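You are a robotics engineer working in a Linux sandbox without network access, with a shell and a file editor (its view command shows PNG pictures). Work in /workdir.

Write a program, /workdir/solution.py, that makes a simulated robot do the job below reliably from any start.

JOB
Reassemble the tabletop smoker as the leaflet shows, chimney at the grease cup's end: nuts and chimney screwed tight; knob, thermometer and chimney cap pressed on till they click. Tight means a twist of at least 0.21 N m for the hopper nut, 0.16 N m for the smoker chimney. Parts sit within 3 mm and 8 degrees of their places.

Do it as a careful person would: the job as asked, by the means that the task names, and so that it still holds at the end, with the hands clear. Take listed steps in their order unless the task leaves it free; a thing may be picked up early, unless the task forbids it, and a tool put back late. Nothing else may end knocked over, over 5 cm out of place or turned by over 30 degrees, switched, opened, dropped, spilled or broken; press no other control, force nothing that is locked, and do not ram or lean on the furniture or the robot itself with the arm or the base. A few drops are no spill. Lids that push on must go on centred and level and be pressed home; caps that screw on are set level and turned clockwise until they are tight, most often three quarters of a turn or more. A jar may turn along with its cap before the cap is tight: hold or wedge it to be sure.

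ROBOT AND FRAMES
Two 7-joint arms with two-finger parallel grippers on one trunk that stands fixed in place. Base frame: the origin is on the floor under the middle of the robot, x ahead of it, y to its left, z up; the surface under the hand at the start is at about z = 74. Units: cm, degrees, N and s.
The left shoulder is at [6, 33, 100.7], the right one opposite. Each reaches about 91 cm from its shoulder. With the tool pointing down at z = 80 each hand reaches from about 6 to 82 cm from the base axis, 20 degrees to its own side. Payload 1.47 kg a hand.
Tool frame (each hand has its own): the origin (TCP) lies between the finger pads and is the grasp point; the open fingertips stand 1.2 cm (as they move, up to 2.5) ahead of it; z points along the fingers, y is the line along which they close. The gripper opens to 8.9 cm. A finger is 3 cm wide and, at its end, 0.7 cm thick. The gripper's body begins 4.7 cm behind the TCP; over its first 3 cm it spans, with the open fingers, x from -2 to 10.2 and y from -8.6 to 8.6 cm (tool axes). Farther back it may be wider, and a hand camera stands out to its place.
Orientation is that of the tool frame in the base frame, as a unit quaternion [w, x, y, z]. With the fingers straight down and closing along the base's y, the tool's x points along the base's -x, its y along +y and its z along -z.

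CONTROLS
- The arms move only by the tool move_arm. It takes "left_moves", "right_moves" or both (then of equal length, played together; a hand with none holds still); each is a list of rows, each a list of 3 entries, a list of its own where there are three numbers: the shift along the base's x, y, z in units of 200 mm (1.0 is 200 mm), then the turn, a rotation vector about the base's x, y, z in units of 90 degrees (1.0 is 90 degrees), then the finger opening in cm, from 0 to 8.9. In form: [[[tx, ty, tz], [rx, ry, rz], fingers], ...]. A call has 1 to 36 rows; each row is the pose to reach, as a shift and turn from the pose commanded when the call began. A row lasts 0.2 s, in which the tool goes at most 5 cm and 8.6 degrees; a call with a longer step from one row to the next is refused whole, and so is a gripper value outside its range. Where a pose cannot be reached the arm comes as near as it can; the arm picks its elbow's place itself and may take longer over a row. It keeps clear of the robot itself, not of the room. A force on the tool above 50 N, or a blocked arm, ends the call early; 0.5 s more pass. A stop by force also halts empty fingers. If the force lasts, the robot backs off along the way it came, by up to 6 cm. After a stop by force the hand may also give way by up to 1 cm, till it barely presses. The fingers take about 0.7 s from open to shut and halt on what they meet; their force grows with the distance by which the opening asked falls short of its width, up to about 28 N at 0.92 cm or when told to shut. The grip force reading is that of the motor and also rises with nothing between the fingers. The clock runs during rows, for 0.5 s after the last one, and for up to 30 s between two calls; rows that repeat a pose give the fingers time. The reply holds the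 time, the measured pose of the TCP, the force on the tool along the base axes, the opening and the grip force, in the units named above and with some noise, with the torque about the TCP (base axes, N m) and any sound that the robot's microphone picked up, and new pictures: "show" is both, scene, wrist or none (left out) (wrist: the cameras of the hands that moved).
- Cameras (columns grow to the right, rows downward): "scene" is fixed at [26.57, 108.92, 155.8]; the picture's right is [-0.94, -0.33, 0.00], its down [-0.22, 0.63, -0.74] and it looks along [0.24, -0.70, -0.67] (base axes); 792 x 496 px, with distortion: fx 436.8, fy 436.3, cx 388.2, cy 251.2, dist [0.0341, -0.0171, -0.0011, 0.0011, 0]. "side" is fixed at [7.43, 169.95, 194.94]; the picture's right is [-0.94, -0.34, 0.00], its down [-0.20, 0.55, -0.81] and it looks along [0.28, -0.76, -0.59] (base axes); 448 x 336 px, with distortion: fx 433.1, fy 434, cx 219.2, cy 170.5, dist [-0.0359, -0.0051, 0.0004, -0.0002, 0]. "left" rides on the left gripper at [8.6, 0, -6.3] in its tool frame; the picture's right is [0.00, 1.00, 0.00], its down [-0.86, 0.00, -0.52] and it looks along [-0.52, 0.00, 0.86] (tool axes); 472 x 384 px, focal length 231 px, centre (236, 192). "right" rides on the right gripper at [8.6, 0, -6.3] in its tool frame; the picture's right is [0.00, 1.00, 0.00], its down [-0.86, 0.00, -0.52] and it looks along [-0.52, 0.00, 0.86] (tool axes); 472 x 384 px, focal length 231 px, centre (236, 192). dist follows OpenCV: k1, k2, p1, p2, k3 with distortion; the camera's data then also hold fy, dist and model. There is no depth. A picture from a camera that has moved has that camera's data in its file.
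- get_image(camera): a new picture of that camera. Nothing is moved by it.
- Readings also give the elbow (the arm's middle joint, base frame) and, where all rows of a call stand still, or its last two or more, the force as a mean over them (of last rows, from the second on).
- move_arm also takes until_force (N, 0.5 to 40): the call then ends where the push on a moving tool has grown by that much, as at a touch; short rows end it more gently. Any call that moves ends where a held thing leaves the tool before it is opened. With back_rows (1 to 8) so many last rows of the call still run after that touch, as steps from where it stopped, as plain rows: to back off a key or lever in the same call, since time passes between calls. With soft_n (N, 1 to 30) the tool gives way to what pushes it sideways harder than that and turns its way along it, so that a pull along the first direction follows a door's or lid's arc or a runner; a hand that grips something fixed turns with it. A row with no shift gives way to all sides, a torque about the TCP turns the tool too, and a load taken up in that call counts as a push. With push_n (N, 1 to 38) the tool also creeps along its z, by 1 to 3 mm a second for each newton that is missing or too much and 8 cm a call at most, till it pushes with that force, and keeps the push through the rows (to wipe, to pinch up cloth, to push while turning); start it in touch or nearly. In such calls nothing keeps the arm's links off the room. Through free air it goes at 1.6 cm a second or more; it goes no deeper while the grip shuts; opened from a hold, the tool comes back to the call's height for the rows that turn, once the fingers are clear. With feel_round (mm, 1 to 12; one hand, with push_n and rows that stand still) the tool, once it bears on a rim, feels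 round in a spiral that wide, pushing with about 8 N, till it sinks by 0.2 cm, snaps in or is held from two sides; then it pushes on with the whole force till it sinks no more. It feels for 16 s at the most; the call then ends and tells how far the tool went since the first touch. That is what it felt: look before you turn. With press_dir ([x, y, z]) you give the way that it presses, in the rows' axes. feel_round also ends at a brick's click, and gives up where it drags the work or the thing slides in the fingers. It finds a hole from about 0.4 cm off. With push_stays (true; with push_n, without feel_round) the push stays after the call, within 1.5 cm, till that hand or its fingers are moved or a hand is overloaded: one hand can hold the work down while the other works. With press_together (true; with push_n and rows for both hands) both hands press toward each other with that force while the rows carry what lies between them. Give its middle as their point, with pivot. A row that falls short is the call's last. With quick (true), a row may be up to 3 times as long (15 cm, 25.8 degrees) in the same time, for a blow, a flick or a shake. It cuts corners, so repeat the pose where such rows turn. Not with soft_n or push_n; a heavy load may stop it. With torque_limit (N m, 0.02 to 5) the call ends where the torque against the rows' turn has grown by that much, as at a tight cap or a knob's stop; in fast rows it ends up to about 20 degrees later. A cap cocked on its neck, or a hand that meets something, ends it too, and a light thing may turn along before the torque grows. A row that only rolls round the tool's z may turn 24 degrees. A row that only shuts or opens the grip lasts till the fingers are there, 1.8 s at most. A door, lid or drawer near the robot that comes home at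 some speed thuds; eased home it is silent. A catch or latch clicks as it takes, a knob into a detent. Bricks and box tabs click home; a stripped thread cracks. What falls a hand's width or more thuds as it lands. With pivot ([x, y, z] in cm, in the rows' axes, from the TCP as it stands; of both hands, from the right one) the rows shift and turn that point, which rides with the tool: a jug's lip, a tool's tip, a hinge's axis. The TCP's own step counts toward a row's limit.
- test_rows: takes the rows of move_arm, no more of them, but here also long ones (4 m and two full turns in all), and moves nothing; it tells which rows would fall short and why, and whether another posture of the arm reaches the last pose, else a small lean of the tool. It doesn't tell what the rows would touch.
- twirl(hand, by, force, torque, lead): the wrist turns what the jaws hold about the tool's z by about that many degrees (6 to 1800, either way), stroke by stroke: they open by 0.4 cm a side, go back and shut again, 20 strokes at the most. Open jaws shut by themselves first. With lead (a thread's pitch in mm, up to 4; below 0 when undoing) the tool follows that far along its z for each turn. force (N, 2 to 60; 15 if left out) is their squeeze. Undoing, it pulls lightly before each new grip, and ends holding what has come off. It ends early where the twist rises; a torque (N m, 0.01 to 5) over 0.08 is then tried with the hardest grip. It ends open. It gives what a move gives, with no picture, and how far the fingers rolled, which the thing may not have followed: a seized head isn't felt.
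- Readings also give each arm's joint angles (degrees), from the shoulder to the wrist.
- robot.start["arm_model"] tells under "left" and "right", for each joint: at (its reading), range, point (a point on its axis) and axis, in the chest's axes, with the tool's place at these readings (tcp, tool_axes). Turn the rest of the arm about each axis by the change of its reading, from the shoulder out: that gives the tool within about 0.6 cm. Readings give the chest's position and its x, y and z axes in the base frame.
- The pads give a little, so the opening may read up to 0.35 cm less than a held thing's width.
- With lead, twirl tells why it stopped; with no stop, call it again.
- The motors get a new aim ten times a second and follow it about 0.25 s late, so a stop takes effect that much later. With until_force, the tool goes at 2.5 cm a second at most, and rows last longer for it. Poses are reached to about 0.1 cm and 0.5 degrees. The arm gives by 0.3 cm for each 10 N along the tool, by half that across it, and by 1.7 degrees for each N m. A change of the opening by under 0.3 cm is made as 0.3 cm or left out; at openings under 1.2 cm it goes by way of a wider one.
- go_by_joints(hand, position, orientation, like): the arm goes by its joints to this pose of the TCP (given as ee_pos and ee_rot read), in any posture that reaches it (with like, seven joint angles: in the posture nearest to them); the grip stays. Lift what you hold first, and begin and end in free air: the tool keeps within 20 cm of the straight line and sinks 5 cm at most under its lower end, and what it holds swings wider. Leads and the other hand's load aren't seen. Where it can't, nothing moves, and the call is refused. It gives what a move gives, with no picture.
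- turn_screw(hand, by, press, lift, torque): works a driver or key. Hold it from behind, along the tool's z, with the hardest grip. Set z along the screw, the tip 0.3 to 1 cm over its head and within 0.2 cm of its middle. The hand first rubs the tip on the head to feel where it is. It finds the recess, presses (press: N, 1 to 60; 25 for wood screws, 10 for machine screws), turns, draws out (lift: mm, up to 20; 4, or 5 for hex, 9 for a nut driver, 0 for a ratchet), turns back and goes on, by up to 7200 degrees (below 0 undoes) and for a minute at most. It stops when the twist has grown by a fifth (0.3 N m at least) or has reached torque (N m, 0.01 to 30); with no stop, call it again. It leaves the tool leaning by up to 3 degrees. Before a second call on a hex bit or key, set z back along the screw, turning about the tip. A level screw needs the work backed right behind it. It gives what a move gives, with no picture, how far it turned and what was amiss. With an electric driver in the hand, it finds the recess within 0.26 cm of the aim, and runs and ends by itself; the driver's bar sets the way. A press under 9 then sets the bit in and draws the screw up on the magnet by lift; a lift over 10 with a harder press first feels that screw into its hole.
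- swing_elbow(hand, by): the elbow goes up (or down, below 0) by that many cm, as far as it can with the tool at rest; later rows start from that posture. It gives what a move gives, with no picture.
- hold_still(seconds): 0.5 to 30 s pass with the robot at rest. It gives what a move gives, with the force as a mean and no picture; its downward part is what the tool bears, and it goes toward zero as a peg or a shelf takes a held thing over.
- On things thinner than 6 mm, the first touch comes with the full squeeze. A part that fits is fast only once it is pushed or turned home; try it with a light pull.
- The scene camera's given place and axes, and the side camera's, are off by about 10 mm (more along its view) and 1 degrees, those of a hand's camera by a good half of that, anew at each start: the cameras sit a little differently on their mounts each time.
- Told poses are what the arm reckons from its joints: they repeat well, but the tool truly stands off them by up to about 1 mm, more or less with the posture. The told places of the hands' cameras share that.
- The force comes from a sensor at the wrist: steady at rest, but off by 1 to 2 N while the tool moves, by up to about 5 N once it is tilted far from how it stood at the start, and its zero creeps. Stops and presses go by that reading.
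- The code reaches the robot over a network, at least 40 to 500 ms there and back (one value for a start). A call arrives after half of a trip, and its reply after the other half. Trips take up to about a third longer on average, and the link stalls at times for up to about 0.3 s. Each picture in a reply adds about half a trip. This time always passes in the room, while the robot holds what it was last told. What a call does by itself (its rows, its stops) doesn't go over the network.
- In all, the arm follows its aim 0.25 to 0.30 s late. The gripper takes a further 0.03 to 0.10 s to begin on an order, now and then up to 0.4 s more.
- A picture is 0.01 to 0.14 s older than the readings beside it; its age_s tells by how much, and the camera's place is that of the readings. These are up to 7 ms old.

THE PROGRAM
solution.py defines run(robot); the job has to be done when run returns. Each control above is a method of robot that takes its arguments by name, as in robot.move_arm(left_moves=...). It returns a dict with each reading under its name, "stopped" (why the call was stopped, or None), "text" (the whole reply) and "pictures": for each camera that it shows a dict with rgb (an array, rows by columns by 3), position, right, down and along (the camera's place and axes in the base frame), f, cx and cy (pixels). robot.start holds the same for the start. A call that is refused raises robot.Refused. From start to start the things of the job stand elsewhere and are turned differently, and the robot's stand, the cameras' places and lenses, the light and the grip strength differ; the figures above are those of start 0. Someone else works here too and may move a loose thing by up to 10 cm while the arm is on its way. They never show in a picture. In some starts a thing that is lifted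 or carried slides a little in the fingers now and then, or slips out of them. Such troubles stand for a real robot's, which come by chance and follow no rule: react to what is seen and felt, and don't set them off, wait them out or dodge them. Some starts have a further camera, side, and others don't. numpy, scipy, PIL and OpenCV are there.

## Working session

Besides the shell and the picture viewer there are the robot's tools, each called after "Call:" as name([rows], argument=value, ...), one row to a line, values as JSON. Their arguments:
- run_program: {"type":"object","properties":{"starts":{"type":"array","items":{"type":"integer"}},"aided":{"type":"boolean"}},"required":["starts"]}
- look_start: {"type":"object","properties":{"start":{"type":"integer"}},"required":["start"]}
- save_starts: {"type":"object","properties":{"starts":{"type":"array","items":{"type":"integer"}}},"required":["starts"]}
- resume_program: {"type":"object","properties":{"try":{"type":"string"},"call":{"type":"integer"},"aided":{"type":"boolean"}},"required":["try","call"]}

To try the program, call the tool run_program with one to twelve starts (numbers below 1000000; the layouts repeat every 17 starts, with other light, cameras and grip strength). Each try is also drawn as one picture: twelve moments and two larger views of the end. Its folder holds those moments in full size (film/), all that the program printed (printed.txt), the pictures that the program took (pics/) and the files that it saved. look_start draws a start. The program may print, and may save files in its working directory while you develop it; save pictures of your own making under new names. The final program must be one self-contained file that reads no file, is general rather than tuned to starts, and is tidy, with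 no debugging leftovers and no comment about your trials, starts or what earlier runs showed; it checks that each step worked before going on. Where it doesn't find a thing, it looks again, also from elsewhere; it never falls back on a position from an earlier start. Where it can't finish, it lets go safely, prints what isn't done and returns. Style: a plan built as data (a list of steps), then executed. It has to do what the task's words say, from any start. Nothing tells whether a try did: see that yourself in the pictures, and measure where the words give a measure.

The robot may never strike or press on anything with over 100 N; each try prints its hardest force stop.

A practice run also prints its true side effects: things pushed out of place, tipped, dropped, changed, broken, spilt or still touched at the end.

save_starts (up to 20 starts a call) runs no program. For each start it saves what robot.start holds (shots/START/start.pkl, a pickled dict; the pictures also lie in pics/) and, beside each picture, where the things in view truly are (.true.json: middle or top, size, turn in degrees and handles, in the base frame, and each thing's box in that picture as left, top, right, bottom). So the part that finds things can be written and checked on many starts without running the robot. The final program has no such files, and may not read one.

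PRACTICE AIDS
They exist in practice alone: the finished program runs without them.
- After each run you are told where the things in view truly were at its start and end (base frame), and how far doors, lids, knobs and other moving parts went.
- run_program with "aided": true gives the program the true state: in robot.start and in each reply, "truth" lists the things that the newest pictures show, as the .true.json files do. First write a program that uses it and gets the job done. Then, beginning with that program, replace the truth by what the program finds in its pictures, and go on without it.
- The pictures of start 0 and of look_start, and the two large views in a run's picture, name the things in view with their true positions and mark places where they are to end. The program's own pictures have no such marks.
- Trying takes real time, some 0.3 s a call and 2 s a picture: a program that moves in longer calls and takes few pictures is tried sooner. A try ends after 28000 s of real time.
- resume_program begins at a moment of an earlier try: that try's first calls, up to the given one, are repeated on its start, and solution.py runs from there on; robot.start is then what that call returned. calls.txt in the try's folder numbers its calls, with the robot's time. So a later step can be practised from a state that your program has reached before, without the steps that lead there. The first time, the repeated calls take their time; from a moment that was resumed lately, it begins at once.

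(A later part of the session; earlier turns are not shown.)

```bash
cd /workdir; cat src/20_models.py src/30_arm.py
```

```text
# ---------------------------------------------------------------- the smoker and its parts
# The smoker's frame lies on the table under the middle of the firebox, x toward the deck.
# A part's frame lies under the middle of its foot.

WOOD, STEEL, DARK, RED, YELLOW, BLUE, WHITE = range(7)
SIGNS = (1, -1)
ON_SIDE = frame([0, 0, 0], turn([0, 90, 0]))


def smoker_base():
    skins = fence(DARK, 26.62, 18.62, 0.36, 2.28, 13.44, 1.17) + block(DARK, 26.5, 18.5, 2.3, 2.9, radius=1.17)
    for k in SIGNS:
        skins += block(STEEL, 24.7, 0.75, 11.3, 11.6, at(0, k * 8.575))
        skins += block(STEEL, 1.1, 12, 9.2, 9.5, at(k * 12.4))
        skins += block(STEEL, 13.14, 0.34, 2.9, 3.6, at(0, k * 5.4))
        skins += block(DARK, 18.4, 7.67, 2.3, 6.85, at(22.55, k * 6.89))
        skins += lathe(STEEL, [(0.68, 6.85), (0.68, 13.9), (0.4, 13.9), (0.4, 16), (0.25, 16.2), (0, 16.2)],
                       at(19.5, k * 9.2), 16)
        skins += block(STEEL, 0.6, 1.55, 4, 5.4, at(19.5 + k * 4.5))
        for j in SIGNS:
            skins += block(STEEL, 0.34, 1.4, 2.9, 3.6, at(j * 6.4, k * 4.54))
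            skins += block(STEEL, 0.6, 0.45, 4, 6.65, at(19.5 + k * 4.5, j))
    skins += block(DARK, 1.09, 6.1, 2.3, 6.85, at(13.9)) + block(DARK, 7.19, 6.1, 2.3, 6.85, at(28.15))
    skins += block(DARK, 10.1, 6.1, 2.3, 4, at(19.5))
    skins += lathe(DARK, [(3.15, 2.9), (3.15, 3.5), (2.9, 3.5), (2.9, 2.9)])
    skins += fence(STEEL, 5.45, 5.85, 0.25, 6.85, 7.95, 0.5, at(28.3))
    skins += fence(STEEL, 6.42, 2.8, 0.25, 6.85, 8.17, 0.5, at(28.3, 8.2))
    skins += rod(STEEL, 0.27, 6.85, 8.05, at(28.3, -7.3))
    return skins + lathe(DARK, [(0, 2.37), (2.7, 2.37), (2.7, 4.55), (2.4, 4.55), (2.4, 2.7), (0, 2.7)], at(-16.8))


def beaker(radius, height, wall):
    inner = radius - wall
    return lathe(STEEL, [(0, 0), (radius, 0), (radius, height), (inner, height), (inner, wall), (0, wall)])


def grille(colour, width, depth, high, rim, bar, pitch, fin):
    skins = fence(colour, width, depth, rim, 0, high, 0.68) + block(colour, bar, fin, high, 2.4)
    return skins + sum((block(colour, bar, depth - 2 * rim, 0, high, at(k * pitch)) for k in range(-3, 4)), [])


def auger():
    section = [(0.28, 0.11), (1.24, 0.11), (1.24, -0.11), (0.28, -0.11)]
    flight = [[r * heading(z * 200) + (z + dz) * UP for r, dz in section] for z in np.linspace(-3.65, 3.65, 57)]
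    return rod(STEEL, 0.32, -4.93, 4.93, ON_SIDE) + loft(STEEL, flight, ON_SIDE)


def hopper():
    skins = loft(RED, [outline(0, 7.7, 6.0, 0.7), outline(0, 8.3, 6.6, 1), outline(4.05, 11.02, 9, 1.9),
                       outline(9, 11.02, 9, 1.9), outline(9, 10.38, 8.4, 1.6), outline(6.07, 10.38, 8.4, 1.6),
                       outline(6.07, 9.14, 7.25, 0.96), outline(4.05, 9.14, 7.25, 0.96)])
    for k in SIGNS:
        skins += block(RED, 3.18, 6.3, 6.57, 7.04, at(0, k * 7.65))
        skins += lathe(RED, [(0.5, 7.04), (0.49, 7.06), (0.48, 7.04)], at(0, k * 9.2), 16)
    return skins


def hood():
    skins = loft(RED, capped([outline(0.5, 26.56, 18.56), outline(3.48, 26.56, 18.56), outline(6.68, 26.56, 11.63)]))
    skins += lathe(STEEL, [(2.28, 6.68), (2.28, 7.95), (1.85, 7.95), (1.85, 6.68)], at(9.2, -1.2))
    skins += lathe(STEEL, [(0.92, 6.68), (0.92, 7.08), (0.28, 7.08), (0.28, 6.68)], at(-8.8, 1.2))
    arch = [(3.5, 6.68), (3.5, 9), (3.2, 9.7), (2.5, 10)]
    return skins + pipe(DARK, 0.66, [(-x, z) for x, z in arch] + arch[::-1])


def hand(gap, margin=0.0):
    """The fingers and the front of the gripper's body, in the tool's frame."""
    tip = fingertip(gap) + margin
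    skins = block(DARK, 7, 15, -8, -5.4 + margin, at(-0.7))
    for k in SIGNS:
        def section(z, width, inner, outer):
            return outline(z, width + 2 * margin, outer - inner + 2 * margin) + [0, k * (gap + inner + outer) / 2, 0]
        skins += loft(DARK, capped([section(tip - 3.9 - margin, 3.2, 0, 1.1), section(tip, 3.1, 0, 0.7)]))
        skins += loft(DARK, capped([section(tip - 7.5, 3, 0.5, 4.1), section(tip - 4.9, 3, 0.4, 3.6),
                                    section(tip - 3.9 - margin, 3, 0.3, 2.2)]))
    return skins


def fingertip(gap):
    """How far the fingertips stand ahead of the TCP."""
    return np.sqrt(5.5 ** 2 - (gap / 2 - 0.894) ** 2) - 3.004


SHAPES = {
    "smoker": smoker_base(),
    "cradle": block(BLUE, 10.4, 3.2, 0, 0.4) + block(BLUE, 14.8, 2.2, 0, 0.25)
    + sum((block(BLUE, 0.5, 1.8, 0.4, 1.6, at(k * 4.4)) for k in SIGNS), [])
    + sum((block(BLUE, 0.5, 0.4, 1.6, 2.4, at(k * 4.4, j * 0.7)) for k in SIGNS for j in SIGNS), []),
    "leaflet": block(STEEL, 18.5, 42, 0, 0.3, at(9.25))
    + block(STEEL, 35, 42, -0.2, 0, frame(0.3 * UP, turn([0, -60, 0])) @ at(17.5)),
    "stand": block(BLUE, 6, 4.4, 0, 2.6) + block(BLUE, 10.4, 2.2, 0, 0.25),
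    "knob": lathe(STEEL, [(0, 1.1), (0.33, 1.1), (0.33, 0), (1.48, 0), (1.48, 1.5), (1.29, 1.75), (0, 1.75)]),
    "fan": cushion(DARK, 5.55, 1.96, 0, 5.55, 0.15) + rod(STEEL, 0.95, -1, 1, at(z=2.78, yaw=90) @ ON_SIDE),
    "motor": block(STEEL, 4.62, 5.02, 0, 1.76) + block(DARK, 3.95, 2.32, 1.76, 4.35)
    + cushion(YELLOW, 2.18, 3.75, 2.2, 4.52, 0.3),
    "auger": auger(),
    "hopper": hopper(),
    "nut": lathe(YELLOW, [(0.43, 0), (1, 0), (1, 0.36), (1.46, 0.36), (1.46, 1.41), (0.43, 1.41), (0.43, 0)]),
    "guard": grille(STEEL, 9.46, 7.45, 0.3, 0.52, 0.35, 1.18, 3.2),
    "cover": block(RED, 11.2, 9.2, 0.5, 0.69, radius=1.96)
    + lathe(DARK, [(0.52, 0.69), (0.52, 1.78), (1.19, 1.78), (1.19, 2.78), (0, 2.78)]),
    "cup": beaker(2.2, 4.76, 0.2),
    "pot": beaker(2.8, 3.6, 0.2),
    "plate": lathe(DARK, [(0, 0), (2.43, 0), (2.43, 0.32), (0.5, 0.32), (0.5, 3.9), (0, 3.9)]),
    "baffle": block(STEEL, 11.94, 9.92, 4.66, 4.83) + block(STEEL, 3.96, 0.23, 4.83, 6.17)
    + sum((block(STEEL, 11.94, 0.2, 0, 4.66, at(0, k * 4.86)) for k in SIGNS), []),
    "pan": loft(STEEL, capped([outline(z, 25.27, 15.6, 0.82) for z in (0, 0.88)] + [outline(z, 24.73, 15.06, 0.55) for z in (0.88, 0.32)]))
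    + block(STEEL, 5.94, 0.25, 0.32, 1.76),
    "grate": grille(DARK, 12.6, 17.5, 0.45, 0.55, 0.4, 1.57, 3.4),
    "hood": hood(),
    "thermometer": lathe(WHITE, [(0, 0), (0.25, 0), (0.25, 2.45), (0.75, 2.45), (0.75, 2.8), (2.1, 2.8), (2.1, 3.6), (1.92, 3.88), (0, 3.88)]),
    "chimney": lathe(STEEL, [(1.5, 0), (1.8, 0), (1.8, 6.55), (1.5, 6.55), (1.5, 0)])
    + lathe(STEEL, [(0, 6.5), (0.6, 6.5), (0.6, 7.2), (0.29, 7.2), (0.29, 8.46), (0, 8.46)], sides=16),
    "cap": lathe(DARK, [(0, 0), (2.61, 0), (2.61, 0.12), (1, 1.2), (1, 2.36), (0, 2.36)]),
}
SOLIDS = {kind: Solid(skins) for kind, skins in SHAPES.items()}
# What to look for in a plan of the table. Of the auger often just the shaft stands out.
PATTERNS = {kind: [solid] for kind, solid in SOLIDS.items()}
PATTERNS["auger"].append(Solid(SHAPES["auger"][:1]))


def resting(solid, pose):
    """The pose, shifted so that the solid's middle is over the origin and its lowest point at height 0."""
    return shifted(pose, -np.r_[carry(pose, solid.middle)[:2], carry(pose, solid.vertices)[:, 2].min()])


def toppled(kind, angle, yaw=0):
    """A part tipped over by this angle, and the 360 degrees after which it looks the same."""
    return resting(SOLIDS[kind], frame([0, 0, 0], turn([0, angle, 0])) @ at(yaw=yaw)), 360


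def tipping_angle(solid):
    """Let go at a smaller tilt than this, a solid falls back on its foot."""
    heights = solid.vertices[:, 2] - solid.vertices[:, 2].min()
    return np.degrees(np.arctan2(np.abs(solid.vertices[heights < 0.05, :2]).max(0).min(), solid.probes[:, 2].mean()))


# How each thing may rest on the table, and after how many degrees of yaw it looks the same (0: always).
UPRIGHT = np.eye(4)
ROUND = ("knob", "nut", "cup", "pot", "plate", "thermometer", "chimney", "cap")
RESTS = {kind: [(UPRIGHT, 0 if kind in ROUND else 180)] for kind in SHAPES}
RESTS.update({kind: [(UPRIGHT, 360)] for kind in ("smoker", "hood")})
RESTS["leaflet"] = [(at(yaw=-40), 80)]
RESTS["chimney"].append(toppled("chimney", 90))
RESTS["auger"] = [(at(z=height), 180) for height in (1.3, 1.65, 2.0)]
# Further ways in which a part may lie after a fall.
FALLEN = {kind: [toppled(kind, 90)] for kind in ("cup", "pot", "knob", "nut")}
FALLEN.update({
    "thermometer": [toppled("thermometer", 57), (toppled("thermometer", 180)[0], 0)],
    "cap": [toppled("cap", 126), (toppled("cap", 180)[0], 0)],
    "plate": [toppled("plate", 118)],
    "fan": [toppled("fan", 90, 90)],
    "motor": [toppled("motor", 97), toppled("motor", 104, 90), toppled("motor", 180)],
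    "guard": [toppled("guard", 155)],
    "baffle": [toppled("baffle", 90), toppled("baffle", 90, 90)],
    "hopper": [toppled("hopper", 41, 90), toppled("hopper", 90)]})
# Turns after which a part looks much the same.
ALIKE = {kind: frame(height * UP, turn([0, 180, 0]))
         for kind, height in (("chimney", 6.55), ("cup", 4.76), ("pot", 3.6), ("knob", 1.75), ("nut", 1.41))}
ALIKE.update(hood=at(yaw=180), auger=frame([0, 0, 0], turn([180, 0, 0])))


# ---------------------------------------------------------------- arms

FINGERS_DOWN = np.diag([-1.0, 1.0, -1.0])
CAMERA = frame([8.6, 0, -6.3], np.array([[0, 1, 0], [-0.855, 0, -0.5185], [-0.5185, 0, 0.855]]).T)
CAMERA_PITCH = 31.2
WIDE = 8.9
WRIST_BACK, WRIST_ASIDE = 24.7, 7.6
UPPER_ARM, FOREARM = 29.7, 35.2
NEAREST, FARTHEST = 19.0, 64.3


def tool_axes(roll, tilt=0.0):
    """The camera side faces away from the bearing `roll`; with a tilt the fingers point toward that bearing."""
    return turn([0, 0, roll]) @ turn([0, -tilt, 0]) @ FINGERS_DOWN


def roll_of(tools):
    """A tool's orientation is this roll about the vertical, followed by a lean."""
    across, along = tools[..., :3, 0], tools[..., :3, 2]
    return bearing(-across - along * across[..., 2:] / (1.000001 - along[..., 2:]))


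def lean_of(tool):
    axis = np.cross(-UP, tool[:3, 2])
    return unit(axis) * np.degrees(np.arctan2(length(axis), -tool[2, 2]))


class Arm:
    """One arm: knows what it reaches and turns lists of poses into rows."""

    def __init__(self, robot, side):
        self.robot, self.side = robot, side
        self.sign = 1 if side == "left" else -1
        self.shoulder = np.array(robot.start["chest position"]) + robot.start["arm_model"][side]["point"][0]
        self.opening, self.load, self.parked, self.clicked = WIDE, None, False, False
        self.mount, self.wood = np.eye(4), None
        self.read(robot.start)

    def read(self, reply):
        def reading(name):
            return np.array(reply[f"{self.side}_{name}"], float)

        self.reply = reply
        self.pose = frame(reading("ee_pos"), Rotation.from_quat(np.roll(reading("ee_rot"), -1)).as_matrix())
        self.aim = self.pose
        self.gap, self.joints, self.elbow = float(reading("opening")), reading("joint angles"), reading("elbow")
        self.force = reading("mean force" if f"{self.side}_mean force" in reply else "wrist_force")
        self.torque = reading("wrist_torque")
        self.clicked |= "snap" in reply["text"] or "click" in reply["text"]
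        near = self.middle_roll(self.pose) + self.sign * self.joints[6]
        self.roll = near + wrap(roll_of(self.pose) - near)

    def middle_roll(self, tools):
        """The roll at which the last joint is in the middle of its range; the elbow swings out across the chest."""
        azimuth = bearing(tools[..., :3, 3] - self.shoulder)
        return azimuth + 180 + self.sign * 45 * ramp(-self.sign * azimuth, 35, 65)

    def roll_for(self, tool):
        middle = self.middle_roll(tool)
        return middle + wrap(roll_of(tool) - middle)

    def wrist(self, tools):
        return tools[..., :3, 3] - WRIST_BACK * tools[..., :3, 2]

    def spans(self, tools):
        """How far the arm is stretched at these poses, and the level distance of the wrist from the shoulder."""
        along, wrist = tools[..., :3, 2], self.wrist(tools) - self.shoulder
        inward = unit(along * (wrist * along).sum(-1, keepdims=True) - wrist)
        return np.linalg.norm(wrist + WRIST_ASIDE * inward, axis=-1), np.linalg.norm(wrist[..., :2], axis=-1)

    def forearm(self, tools):
        """Points along the forearm at these poses, with the elbow a little lower than the arm holds it."""
        stretch, share = self.spans(tools)[0][:, None, None], np.linspace(0, 0.6, 14)[:, None]
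        bend = np.sqrt(np.maximum(UPPER_ARM ** 2 - ((UPPER_ARM ** 2 - FOREARM ** 2 + stretch ** 2) / (2 * stretch)) ** 2, 0))
        return self.wrist(tools)[:, None] * (1 - share) + self.shoulder * share + 0.75 * bend * ramp(share, 0.15, 0.6) * UP

    def strain(self, tools):
        """How awkward these poses are for the arm; infinite where they are out of its reach."""
        stretch, near = self.spans(tools)
        twist = np.abs(wrap(roll_of(tools) - self.middle_roll(tools)))
        across = ramp(-self.sign * bearing(tools[..., :3, 3] - self.shoulder), 45, 70)
        cost = 2 * ramp(stretch, 58, FARTHEST) + 2 * ramp(near, 25, NEAREST) + 4 * across
        cost += (twist / 120) ** 4 + twist / 400 + 3 * ramp(twist, 148, 158)
        return np.where((stretch < FARTHEST) & (near > NEAREST) & (twist < 168) & (tools[..., 2, 2] < -0.4), cost, np.inf)

    def within_reach(self, tool):
        """The pose, moved toward or away from the shoulder as far as the arm needs it."""
        outward = heading(bearing(self.wrist(tool) - self.shoulder))
        for _ in range(4):
            stretch, near = self.spans(tool)
            tool = shifted(tool, outward * (max(NEAREST - near, 0) - max(stretch - FARTHEST, 0)))
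        return tool

    def between(self, poses, step, angle):
        """Closely spaced (pose, unwrapped roll) pairs from the commanded pose through the given ones."""
        last, last_roll, path = self.aim, self.roll + wrap(roll_of(self.aim) - self.roll), []
        for pose in poses:
            lean0, lean1, change = lean_of(last), lean_of(pose), wrap(roll_of(pose) - last_roll)
            roll = last_roll + change if abs(change) < 25 else self.roll_for(pose)
            swing = np.hypot(length(lean1 - lean0), roll - last_roll)
            count = int(max(1, np.ceil(length(pose[:3, 3] - last[:3, 3]) / step), np.ceil(swing / angle)))
            for t in np.arange(1, count + 1) / count:
                now = last_roll + t * (roll - last_roll)
                axes = turn(lean0 + t * (lean1 - lean0)) @ tool_axes(now)
                path.append((frame(last[:3, 3] + t * (pose[:3, 3] - last[:3, 3]), axes), now))
            last, last_roll = pose, roll
        return path

    def play(self, rows, **options):
        """One call with a row for each (pose, opening); tells whether the hand got to the last one."""
        moves = [[((pose[:3, 3] - self.aim[:3, 3]) / 20).tolist(), (turn_between(self.aim, pose) / 90).tolist(),
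                  float(np.clip(opening, 0, WIDE))] for pose, opening in rows]
        self.parked, self.opening, last = False, moves[-1][2], rows[-1][0]
        self.read(self.robot.move_arm(**{self.side + "_moves": moves}, **options))
        arrived = not self.reply["stopped"] and close_to(self.pose, last, 1.2, 6)
        if arrived and not options.keys() & {"push_n", "show"}:
            self.aim = last
        elif "row's line" in self.reply["text"]:
            self.aim = shifted(last, (self.pose[2, 3] - last[2, 3]) * UP)
        return arrived

    def move(self, poses, opening=None, closing=None, step=4.5, angle=7.5, rest=0, **options):
        """Go through the poses; tells whether the hand got to the last one. `closing` sets the fingers there."""
        path = self.between(poses, step, angle)
        rows = [(*place, self.opening if opening is None else opening) for place in path + path[-1:] * rest]
        if closing is not None:
            rows.append((*path[-1], closing))
        while rows:
            count = max(1, sum(np.cumprod([abs(roll - self.roll) < 175 for _, roll, _ in rows[:36]])))
            now, rows = rows[:count], rows[count:]
            if not self.play([(pose, fingers) for pose, _, fingers in now], **options):
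                return False
        return True

    def stay(self, rows, opening=None, **options):
        return self.move([self.aim], opening, rest=rows - 1, **options)

    def rise(self, height, **options):
        return self.move([shifted(self.aim, height * UP)], **options)

    def raise_elbow(self):
        """Bring an elbow that has swung aside back over the line from the shoulder to the wrist."""
        if abs((self.elbow - self.shoulder) @ heading(bearing(self.wrist(self.pose) - self.shoulder) + 90)) > 9:
            self.read(self.robot.swing_elbow(hand=self.side, by=25))

    def straighten(self):
        """Take the plainest posture for the present pose."""
        like = self.joints * [0, 1, 0, 1, 0, 1, 1]
        like[0] = -self.sign * bearing(self.wrist(self.pose) - self.shoulder)
        with contextlib.suppress(self.robot.Refused):
            self.read(self.robot.go_by_joints(hand=self.side, position=self.reply[self.side + "_ee_pos"],
                                              orientation=self.reply[self.side + "_ee_rot"], like=like.tolist()))
```

```bash
cd /workdir; cat src/60_plan.py
```

```text
# ---------------------------------------------------------------- room to move

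def box_points(low, high, spacing):
    """A grid of points on the faces of a box."""
    lines = [np.linspace(a, b, 1 + int(np.ceil((b - a) / spacing))) for a, b in zip(low, high)]
    points = np.stack(np.meshgrid(*lines), -1).reshape(-1, 3)
    return points[((points == low) | (points == high)).any(1)]


def sleeve_points(first, second, spacing):
    """Points on the skin between two rings."""
    steps = np.r_[0, np.cumsum(np.linalg.norm(np.roll(first, -1, 0) - first, axis=1))]
    marks = np.arange(0, steps[-1], spacing)
    ends = [np.stack([np.interp(marks, steps[:-1], values, period=steps[-1]) for values in ring.T], 1) for ring in (first, second)]
    return np.linspace(*ends, 1 + int(np.ceil(length(first[0] - second[0]) / spacing))).reshape(-1, 3)


def finger_points(gap):
    """Points on the outside of the fingers and their links, in the tool's frame."""
    tip, side = fingertip(gap), gap / 2
    knuckle = [0, 3.5, -9.1] + 5.6 * turn([-28 - np.degrees(np.arcsin((side - 0.894) / 5.5)), 0, 0]) @ UP
    half = np.concatenate([
        box_points((-1.5, side + 0.4, tip - 2), (1.5, side + 0.7, tip), 0.75),
        box_points((-1.6, side + 0.4, tip - 3.9), (1.6, side + 1.1, tip - 2), 1.1),
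        np.linspace(*[box_points((-1.6, y, z), (1.6, y, z), 1.6) for y, z in ((side + 1.6, tip - 4), knuckle[1:])], 10).reshape(-1, 3)])
    return np.r_[half, half * [1, -1, 1]].astype(np.float32)


# Points on the gripper's body, the plug at its back, the camera and the wrist.
BODY = np.concatenate([
    box_points((-1.6, -4.5, -4.7), (2.4, 4.5, -4.7), 1.4),
    sleeve_points(outline(-4.7, 5.2, 10.8, 1.5) + [0.45, 0, 0], outline(-10, 6.7, 10.7, 2.2) + [0.2, 0, 0], 1.2),
    sleeve_points(outline(-11, 6.9, 10.5, 2.5) + [0.15, 0, 0], outline(-15, 7.6, 9.4, 3.7), 1.4),
    sleeve_points(outline(-16.5, 7.8, 10.6, 3.8), outline(-23, 8.4, 10.6, 4.1), 2.2),
    box_points((-5.6, -1.8, -11.8), (-3.3, 1.8, -9.2), 1.3),
    box_points((-5.6, -1.8, -8.1), (-3.3, 1.8, -8.1), 0.4),
    np.linspace([3.9, 0, -11.4], [8, 0, -8.9], 12),
    carry(CAMERA, box_points((-1.4, -1.5, -3.2), (1.4, 1.5, -0.5), 1.0))]).astype(np.float32)
JITTER = [frame(radius * heading(137.5 * k)) for k, radius in enumerate(np.linspace(0.05, 0.4, 16))]


def hand_points(gap):
    return np.r_[finger_points(gap), BODY]


def withdrawn(tools):
    """The poses moved up, square to the line along which the fingers close, till the pads are off the part."""
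    result, closing = tools.copy(), tools[..., :3, 1]
    result[..., :3, 3] += 2.5 * unit(UP - closing * closing[..., 2:])
    return result


def effort(arm, tools, width, slack, rise, relief, own=None):
    """How hard it is to come down from `rise` to each pose, with the fingers wider by `slack`, and to close them to
    `width`; `own` is the relief of the part to be gripped."""
    tilts = np.degrees(np.arccos(np.clip(-tools[..., 2, 2], -1, 1)))
    cost = np.maximum(arm.strain(tools), arm.strain(tools + frame(rise * UP) - np.eye(4)))
    cost += tilts / 20 + 0.25 * (tilts > 6) + 0.3 * arm.parked
    within, tip = np.isfinite(cost), fingertip(width)
    tools = tools[within]
    pad, points = box_points((-1.5, width / 2 + 0.1, tip), (1.5, width / 2 + 0.6, tip), 0.5), hand_points(width + slack)
    rear = points[:, 2] < tip - 4
    fingers = relief.depths(tools, np.r_[points[~rear], pad, pad * [1, -1, 1]].astype(np.float32))
    body = relief.depths(tools, points[rear])
    free = (np.maximum(fingers, body)[Relief.EXACT] < -0.1) & (relief.forearm_depth(arm, tools) < 0)
    if own:
        entries = np.where(np.abs(tools[:, 2:3, 1:2]) > 0.33, withdrawn(tools), tools)
        free[free] = np.maximum(own.depths(entries[free], points), own.depths(tools[free], points[rear]))[Relief.EXACT] < 0
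    risk, tight = np.zeros(len(tools)), free & (body[Relief.CLOSE] > -0.1)
    for shift in JITTER:
        risk[tight] += (relief.depths(shift @ tools[tight], points[rear])[Relief.EXACT] > 0) / len(JITTER)
        tight &= risk < 0.5
    cost[within] += np.where(free & (risk < 0.5), 3 * ramp(fingers[Relief.CLOSE], -0.2, 0.3) + ramp(fingers[Relief.NEAR], -0.2, 0.5)
                             + 3 * ramp(body[Relief.NEAR], -1.5, 0.5) + 2 * (body[Relief.CLOSE] > -0.1) + 30 * risk, np.inf)
    return cost


def flight(arm, goal, opening, relief, step, angle):
    """Poses that lead the hand and its load over everything on the table, as near above the goal as there is room."""
    body = np.r_[hand_points(arm.gap), hand_points(opening)]
    if arm.load:
        body = np.r_[body, carry(arm.load.hold, arm.load.solid.surface_points(400)[0]).astype(np.float32)]
    path = np.array([arm.pose] + [pose for pose, _ in arm.between([goal], step, angle)])
    apart = np.abs(np.subtract.outer(*[np.arange(len(path))] * 2))
    from_ends = np.linalg.norm(path[:, None, :2, 3] - path[[0, -1], :2, 3], axis=2).min(1)
    floor = TABLE + np.minimum(from_ends, 2.5 if arm.load else 11) - (path[:, 2, :3] @ body.T).min(1)
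    for _ in range(3):
        depths = np.maximum(relief.depths(path, body)[Relief.FAR] + 1.5, relief.forearm_depth(arm, path) + 1)
        needs = (path[:, 2, 3] + depths - 2.5 * np.maximum(apart - 1, 0)).max(1)
        path[:, 2, 3] = np.max([path[:, 2, 3], needs, floor], 0)
        path = np.array([arm.within_reach(pose) for pose in path])
    return [path[0]] * 2 * int(path[0][2, 3] > arm.pose[2, 3] + 1) + list(path[1:])


def camera_at(x, y, z, roll, pitch):
    """The tool pose that puts the camera there; with a pitch it looks toward the bearing `roll`."""
    return frame([x, y, z], tool_axes(roll, pitch - CAMERA_PITCH) @ CAMERA[:3, :3]) @ inverse(CAMERA)


def viewpoint(arms, relief, point, views):
    """An arm and a pose from which its camera looks down at a point, from another side than in these views."""
    aims = np.array(list(itertools.product(range(0, 360, 20), (0, 12, 24, 36, 48), (26, 32, 40))))
    eyes = np.array([point + distance * turn([0, 0, roll]) @ turn([0, -pitch, 0]) @ UP for roll, pitch, distance in aims])
    tools = np.array([camera_at(*eye, roll, pitch) for eye, (roll, pitch, _) in zip(eyes, aims)])
    costs = np.array([effort(arm, tools, WIDE, 0, 0, relief) + 2 * arm.parked for arm in arms]) + (aims[:, 1] + aims[:, 2]) / 8
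    costs += sum(6 * ramp(np.linalg.norm(eyes - view.eye, axis=1), 12, 0) for view in views)
    k, n = np.unravel_index(costs.argmin(), costs.shape)
    return arms[k], tools[n] if np.isfinite(costs[k, n]) else None


# ---------------------------------------------------------------- grips

Pinch = namedtuple("Pinch", "width centre tools costs")
Move = namedtuple("Move", "cost arm pinch grip opening goal")
PITCHES = [0] + [k * angle for angle in (8, 14, 20, 25, 30, 35, 40, 46, 52, 58) for k in SIGNS]
ALL_ROUND, ALONG_X, ALONG_Y = tuple(range(0, 360, 20)), (90, 270), (0, 180)
HOVER, OPEN_BY, LET_GO_BY, SQUEEZE = 6.0, 1.6, 0.7, 1.3


def pinch(width, low, high, yaws=ALL_ROUND, x=0.0, leans=(0,), rest=UPRIGHT, cost=0.0, tilt_cost=0.0):
    """Tool poses in a part's frame whose pads hold the stretch from low to high; at yaw 0 they close along y."""
    pad = box_points((-1.5, 0, fingertip(width) - 3.5), (1.5, 0, fingertip(width)), 0.1)
    tools, costs = [], []
    for pitch in PITCHES:
        points = pad @ tool_axes(0, pitch).T
        height = low - points[:, 2].min()
        tool = frame([-points[points[:, 2] + height < high, 0].mean(), 0, height], tool_axes(0, pitch))
        for yaw, lean in itertools.product(yaws, leans):
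            leaning = frame((high - width / 2) * UP, turn([lean, 0, 0])) @ at(z=width / 2 - high)
            tools.append(inverse(rest) @ at(x, yaw=yaw) @ leaning @ tool)
            costs.append(cost + tilt_cost * np.hypot(pitch, lean))
    return Pinch(width, carry(inverse(rest), [x, 0, (low + high) / 2]), np.array(tools), np.array(costs))


GRIPS = {
    "knob": [pinch(2.95, 0.35, 1.8)],
    "fan": [pinch(2.0, 3.2, 5.6, ALONG_Y), pinch(5.55, 3.2, 5.6, ALONG_X, cost=1.5)],
    "motor": [pinch(4.0, 2.15, 4.3, ALONG_X), pinch(3.8, 2.3, 4.5, ALONG_Y, cost=0.5)],
    "auger": [pinch(2.48, low, 1.25, ALONG_Y, x, cost=abs(x) / 3 + low + 0.7) for x in (0, -1.1, 1.1, -2.2, 2.2) for low in (-0.7, -0.3)],
    "hopper": [pinch(0.28, 6.7, 9.1, ALONG_X, x) for x in (5.35, -5.35)],
    "nut": [pinch(2.9, 0.3, 1.45)],
    "guard": [pinch(0.39, 0.65, 2.4, ALONG_X), pinch(3.2, 0.65, 2.4, ALONG_Y, cost=2)],
    "cover": [pinch(2.33, 1.15, 2.9)],
    "cup": [pinch(4.35, 3.0, 4.8)],
    "pot": [pinch(5.58, 1.6, 3.6)],
    "plate": [pinch(1.0, 2.3, 3.9)],
    "baffle": [pinch(0.39, 5.1, 6.25, ALONG_Y), pinch(4.0, 5.1, 6.25, ALONG_X, cost=2)],
    "pan": [pinch(0.39, 0.55, 1.8, ALONG_Y), pinch(6.0, 0.55, 1.8, ALONG_X, cost=2)],
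    "grate": [pinch(0.39, 0.7, 2.4, ALONG_X), pinch(3.4, 0.7, 2.4, ALONG_Y, cost=2)],
    "hood": [pinch(1.36, 8.4, 10.66, ALONG_Y, leans=PITCHES, tilt_cost=0.18)],
    "thermometer": [pinch(4.2, 2.7, 3.7)],
    "chimney": [pinch(3.6, 4.0, 6.5)],
    "cap": [pinch(1.97, 1.3, 2.36)],
}
# The flanks by which a fallen part can be held at any angle: their distance, the stretch of height that they span,
# the ways of closing on them, half their breadth, and how far they lie off the part's middle.
Flanks = namedtuple("Flanks", "width low high yaws breadth aside", defaults=(ALL_ROUND, 0.0, 0.0))
FLANKS = {
    "knob": [Flanks(2.95, 0.1, 1.5)],
    "fan": [Flanks(5.55, 0.6, 5.0, ALONG_X, 0.8)],
    "motor": [Flanks(4.62, 0.1, 1.7, ALONG_X, 2.0), Flanks(5.02, 0.1, 1.7, ALONG_Y, 1.8)],
    "nut": [Flanks(2.9, 0.4, 1.4)],
    "guard": [Flanks(7.45, 0.0, 0.3, ALONG_Y, 1.2)],
    "cup": [Flanks(4.35, 0.5, 4.5)],
    "pot": [Flanks(5.58, 0.3, 3.4)],
    "plate": [Flanks(4.86, 0.0, 0.32)],
    "baffle": [Flanks(4.0, 5.1, 6.2, ALONG_X, 0.1)] + [Flanks(0.2, 0.4, 4.0, ALONG_Y, 5.5, k * 4.86) for k in SIGNS],
    "thermometer": [Flanks(4.2, 2.8, 3.6)],
    "chimney": [Flanks(3.6, 1.0, 6.3)],
    "cap": [Flanks(5.22, 0.0, 0.12), Flanks(1.97, 1.4, 2.3)],
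}


def swivel(flanks, pose, step):
    """Tool poses, every `step` degrees about the closing axis, that come from above to the flanks of a part."""
    width, low, high, yaws, breadth, aside = flanks
    centre = np.array([0, aside, (low + high) / 2])
    turns = np.array([at(*centre, yaw) for yaw in (range(0, 360, 2 * step) if yaws is ALL_ROUND else yaws)])
    marks = np.mgrid[-breadth:breadth + 0.01:0.2, 0:1, low:high + 0.01:0.1].reshape(3, -1).T - centre * UP
    tips = np.array([[x, 0, z] for x in np.arange(-2.3, 2.4, 0.575) for z in np.r_[-4:-1.5, -1.2:1.3:0.4]])
    shifts = np.array([frame(tip - fingertip(width) * UP) for tip in tips])
    tools, costs = [], []
    for pitch in range(-180, 180, step):
        spots = marks @ tool_axes(0, pitch) - tips[:, None]
        held = ((np.abs(spots[..., 0]) < 1.35) & (spots[..., 2] < -0.2) & (spots[..., 2] > -3.4)).sum(1)
        share = np.minimum(held / min(len(marks), 20 + 50 * breadth), 1)
        firsts, firm = turns @ frame([0, 0, 0], tool_axes(0, pitch)), share > 0.55
        firsts = firsts[((pose @ firsts)[:, 2, 2] < -0.4) & (np.abs((pose @ firsts)[:, 2, 1]) < 0.33)]
        tools.append((firsts[:, None] @ shifts[firm]).reshape(-1, 4, 4))
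        costs.append(np.tile(4 * (1 - share[firm]) + np.linalg.norm(tips[firm], axis=1) / 4, len(firsts)))
    return Pinch(width, centre, np.concatenate(tools), np.concatenate(costs))


class Router:
    """Chooses the arm and the grip for a part, and a place on the table to change them."""

    def __init__(self, scene, arms, thing):
        self.scene, self.arms, self.thing = scene, arms, thing
        self.relief, self.lying = Relief(scene.blockers(thing)), tilt_of(thing.plain_pose) > 70
        self.hands, self.slacks, self.taking = [], [], []
        if thing.holder:
            self.add(thing.holder, thing.pinch._replace(tools=thing.grip[None], costs=np.zeros(1)), [0.0], [OPEN_BY])
        else:
            self.own = Relief([(thing.solid, thing.pose)])
        for arm, grips in itertools.product(arms, GRIPS[thing.kind]):
            self.add(arm, grips, *self.reaching(arm, grips))
        for step, count, needed in ((10, 1500, self.lying), (2, 60, True)):
            if needed and not thing.holder and (min(self.taking) > 8 or step == 10):
                for arm, flanks in itertools.product(arms, FLANKS.get(thing.kind, [])):
                    grips = swivel(flanks, thing.plain_pose, step)
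                    costs, slacks = self.reaching(arm, grips)
                    best = np.argsort(costs + grips.costs)[:min(count, np.isfinite(costs).sum())]
                    self.add(arm, grips._replace(tools=grips.tools[best], costs=grips.costs[best]), costs[best], slacks[best])
        self.taking = np.array(self.taking)
        self.columns = [(arm, grips, tool) for arm, grips in self.hands for tool in grips.tools]
        self.costs = np.concatenate([grips.costs for _, grips in self.hands])

    def add(self, arm, grips, costs, slacks):
        """Each arm and grip is a column, with the cost of getting the part into the hand that way."""
        self.hands.append((arm, grips))
        self.taking += list(costs)
        self.slacks += list(slacks)

    def reaching(self, arm, grips):
        """What it costs to take the part with each of these grips, and how much wider the fingers open for it."""
        if self.thing.holder:
            return np.full(len(grips.tools), np.inf), np.full(len(grips.tools), OPEN_BY)
        tools = self.thing.plain_pose @ grips.tools
        wide, narrow = (effort(arm, tools, grips.width, slack, 1, self.relief, self.own) for slack in (OPEN_BY, LET_GO_BY))
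        costs = np.minimum(wide, narrow + 2)
        for failed in self.thing.shunned:
            costs += 4 * ramp(np.linalg.norm((grips.tools - failed)[:, :3] * [3, 3, 3, 1], axis=(1, 2)), 3, 0)
        return costs, np.where(wide < narrow + 2, OPEN_BY, LET_GO_BY)

    def efforts(self, poses, slack, rise):
        """One row for each pose of the part, one column for each arm and grip."""
        return np.concatenate([effort(arm, np.array(poses)[:, None] @ grips.tools, grips.width, slack, rise, self.relief)
                               for arm, grips in self.hands], 1)

    def cheapest(self, costs, goals):
        row, column = np.unravel_index(costs.argmin(), costs.shape)
        return self.move(costs[row, column], column, goals[row])

    def move(self, cost, column, goal):
        arm, grips, tool = self.columns[column]
        return Move(cost, arm, grips, tool, grips.width + self.slacks[column], goal)

    def spots(self, rest):
        """Free places on the table for the part, in this way of resting."""
        radius = np.linalg.norm(carry(rest, self.thing.solid.vertices)[:, :2], axis=1).max()
        free = (self.relief.maps[Relief.EXACT] <= TABLE).reshape(self.relief.size).astype(np.uint8)
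        corners = (self.scene.table - WORKSPACE[0]) / Relief.CELL
        free &= cv2.fillPoly(np.zeros_like(free), [corners[:, ::-1].astype(np.int32)], 1)
        room = cv2.distanceTransform(free, cv2.DIST_L2, 5)[::8, ::8] * Relief.CELL - radius
        cells = np.argwhere(room > min(1.5, room.max() - 0.1))
        places = WORKSPACE[0] + 8 * Relief.CELL * cells
        reach = np.array([np.linalg.norm(places - arm.shoulder[:2], axis=1) for arm in self.arms])
        order = np.argsort(np.abs(reach - 48).min(0) / 4 + reach.max(0) / 6 - np.minimum(room[tuple(cells.T)], 7))
        chosen = []
        for place in places[order]:
            if len(chosen) < 14 and all(length(place - other) > 7 for other in chosen):
                chosen.append(place)
        return np.array([at(*place, self.scene.level, yaw) @ rest for place in chosen
                         for yaw in range(0, 360, 20 if self.thing.kind != "hood" else 30)])

    def distances(self, spots):
        return np.linalg.norm(spots[:, :2, 3] - self.thing.pose[:2, 3], axis=1) / 40

    def righting(self):
        """The move that puts a fallen part on a free spot: upright, or else on its side, or else as it is."""
        solid, taking, options = self.thing.solid, self.taking + self.costs, []
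        pitches = np.arange(-60, 61, 10)
        puts = np.array([frame([0, 0, 0], tool_axes(0, pitch)) for pitch in pitches])
        columns = np.flatnonzero(np.isfinite(taking))
        if not len(columns):
            return Move(np.inf, *[None] * 5)
        poses = puts[:, None] @ np.linalg.inv([self.columns[k][2] for k in columns])
        lowest = (poses[..., 2, :3] @ solid.vertices.T).min(-1) + poses[..., 2, 3]
        room = (puts[:, 2, :3] @ hand_points(self.columns[columns[0]][1].width).T).min(1)[:, None] - lowest
        tilts = np.degrees(np.arccos(np.clip(poses[..., 2, 2], -1, 1)))
        steady = tilts < 0.75 * tipping_angle(solid)
        side = min([89] + [tilt_of(rest) + 8 for rest, _ in FALLEN.get(self.thing.kind, [])])
        halfway = np.minimum(12 + np.abs(tilts - side) / 2, 22 + np.abs(tilts - tilt_of(self.thing.pose)))
        costs = taking[columns] + np.where(steady, 2 * (tilts > 3) + tilts / 10, halfway)
        costs += np.where(room > 0.2, 2 * ramp(room, 0.6, 0.2) + np.abs(pitches[:, None]) / 20, np.inf)
        for k, n in zip(*np.unravel_index(np.argsort(costs, None)[:12], costs.shape)):
            arm, grips, tool = self.columns[columns[n]]
            spots = self.spots(resting(solid, at(yaw=180 - bearing(poses[k, n, :3, 2])) @ poses[k, n]))
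            total = costs[k, n] + self.distances(spots) + effort(arm, spots @ tool, grips.width, OPEN_BY, HOVER, self.relief)
            if not steady[k, n]:
                again = np.array([frame(spot[:3, 3] * [1, 1, 0] + (TABLE + 4) * UP, tool_axes(bearing(-spot[:3, 2]), 55)) for spot in spots])
                total += np.min([effort(other, again, grips.width, OPEN_BY, HOVER, self.relief) for other in self.arms], 0)
            options.append(self.move(total.min(), columns[n], spots[total.argmin()]))
        return min(options, key=score_of)

    def aside(self):
        """The move that puts the part on a free spot within easy reach."""
        if self.lying:
            return self.righting()
        spots = self.spots(RESTS[self.thing.kind][0][0])
        return self.cheapest(self.taking + self.efforts(spots, OPEN_BY, HOVER), spots)

    def route(self, goals, rise):
        """The move to one of the goals, or else to a spot on the table from which they are reached."""
        if self.lying:
            return self.righting()
        taking, putting = self.taking, self.efforts(goals, LET_GO_BY, rise) + self.costs
        move = self.cheapest(taking + putting, goals)
        if move.cost > 6:
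            spots = self.spots(RESTS[self.thing.kind][0][0])
            there = self.efforts(spots, OPEN_BY, HOVER)
            onward = (there + putting.min(0)).min(1)
            move = min(move, self.cheapest(taking + there + (onward + self.distances(spots) + 4)[:, None], spots), key=score_of)
        return move

    def poke(self):
        """The arm and the pose in which shut fingertips touch the middle of the part's top."""
        top = self.thing.solid.vertices[:, 2].max()
        tools = self.thing.plain_pose @ pinch(0, top, top + 0.15).tools
        costs = np.array([effort(arm, tools, 0, 0, HOVER, self.relief) for arm in self.arms])
        if np.isinf(costs.min()):
            raise Trouble(f"no arm can press on the {self.thing.kind}")
        k, n = np.unravel_index(costs.argmin(), costs.shape)
        return self.arms[k], tools[n]

    def stroke(self):
        """The arm, the pose from which it turns the part clockwise, and the angle for which it has room."""
        grips, options = GRIPS[self.thing.kind][0], []
        turns = np.array([at(*self.thing.pose[:3, 3], yaw=-angle) for angle in range(0, 360, 10)])
        tools = turns[:, None] @ grips.tools[::len(ALL_ROUND)]
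        for arm in self.arms:
            worst = costs = effort(arm, tools, grips.width, LET_GO_BY, 3, self.relief)
            for count in range(1, 19):
                worst = np.maximum(worst, np.roll(costs, -count, 0))
                if count > 3:
                    best = np.unravel_index(worst.argmin(), worst.shape)
                    options.append((worst[best] + 40 / (count - 1), arm, tools[best], 10 * (count - 1)))
        cost, *choice = min(options, key=score_of)
        if np.isinf(cost):
            raise Trouble(f"no arm can turn the {self.thing.kind}")
        return choice
```

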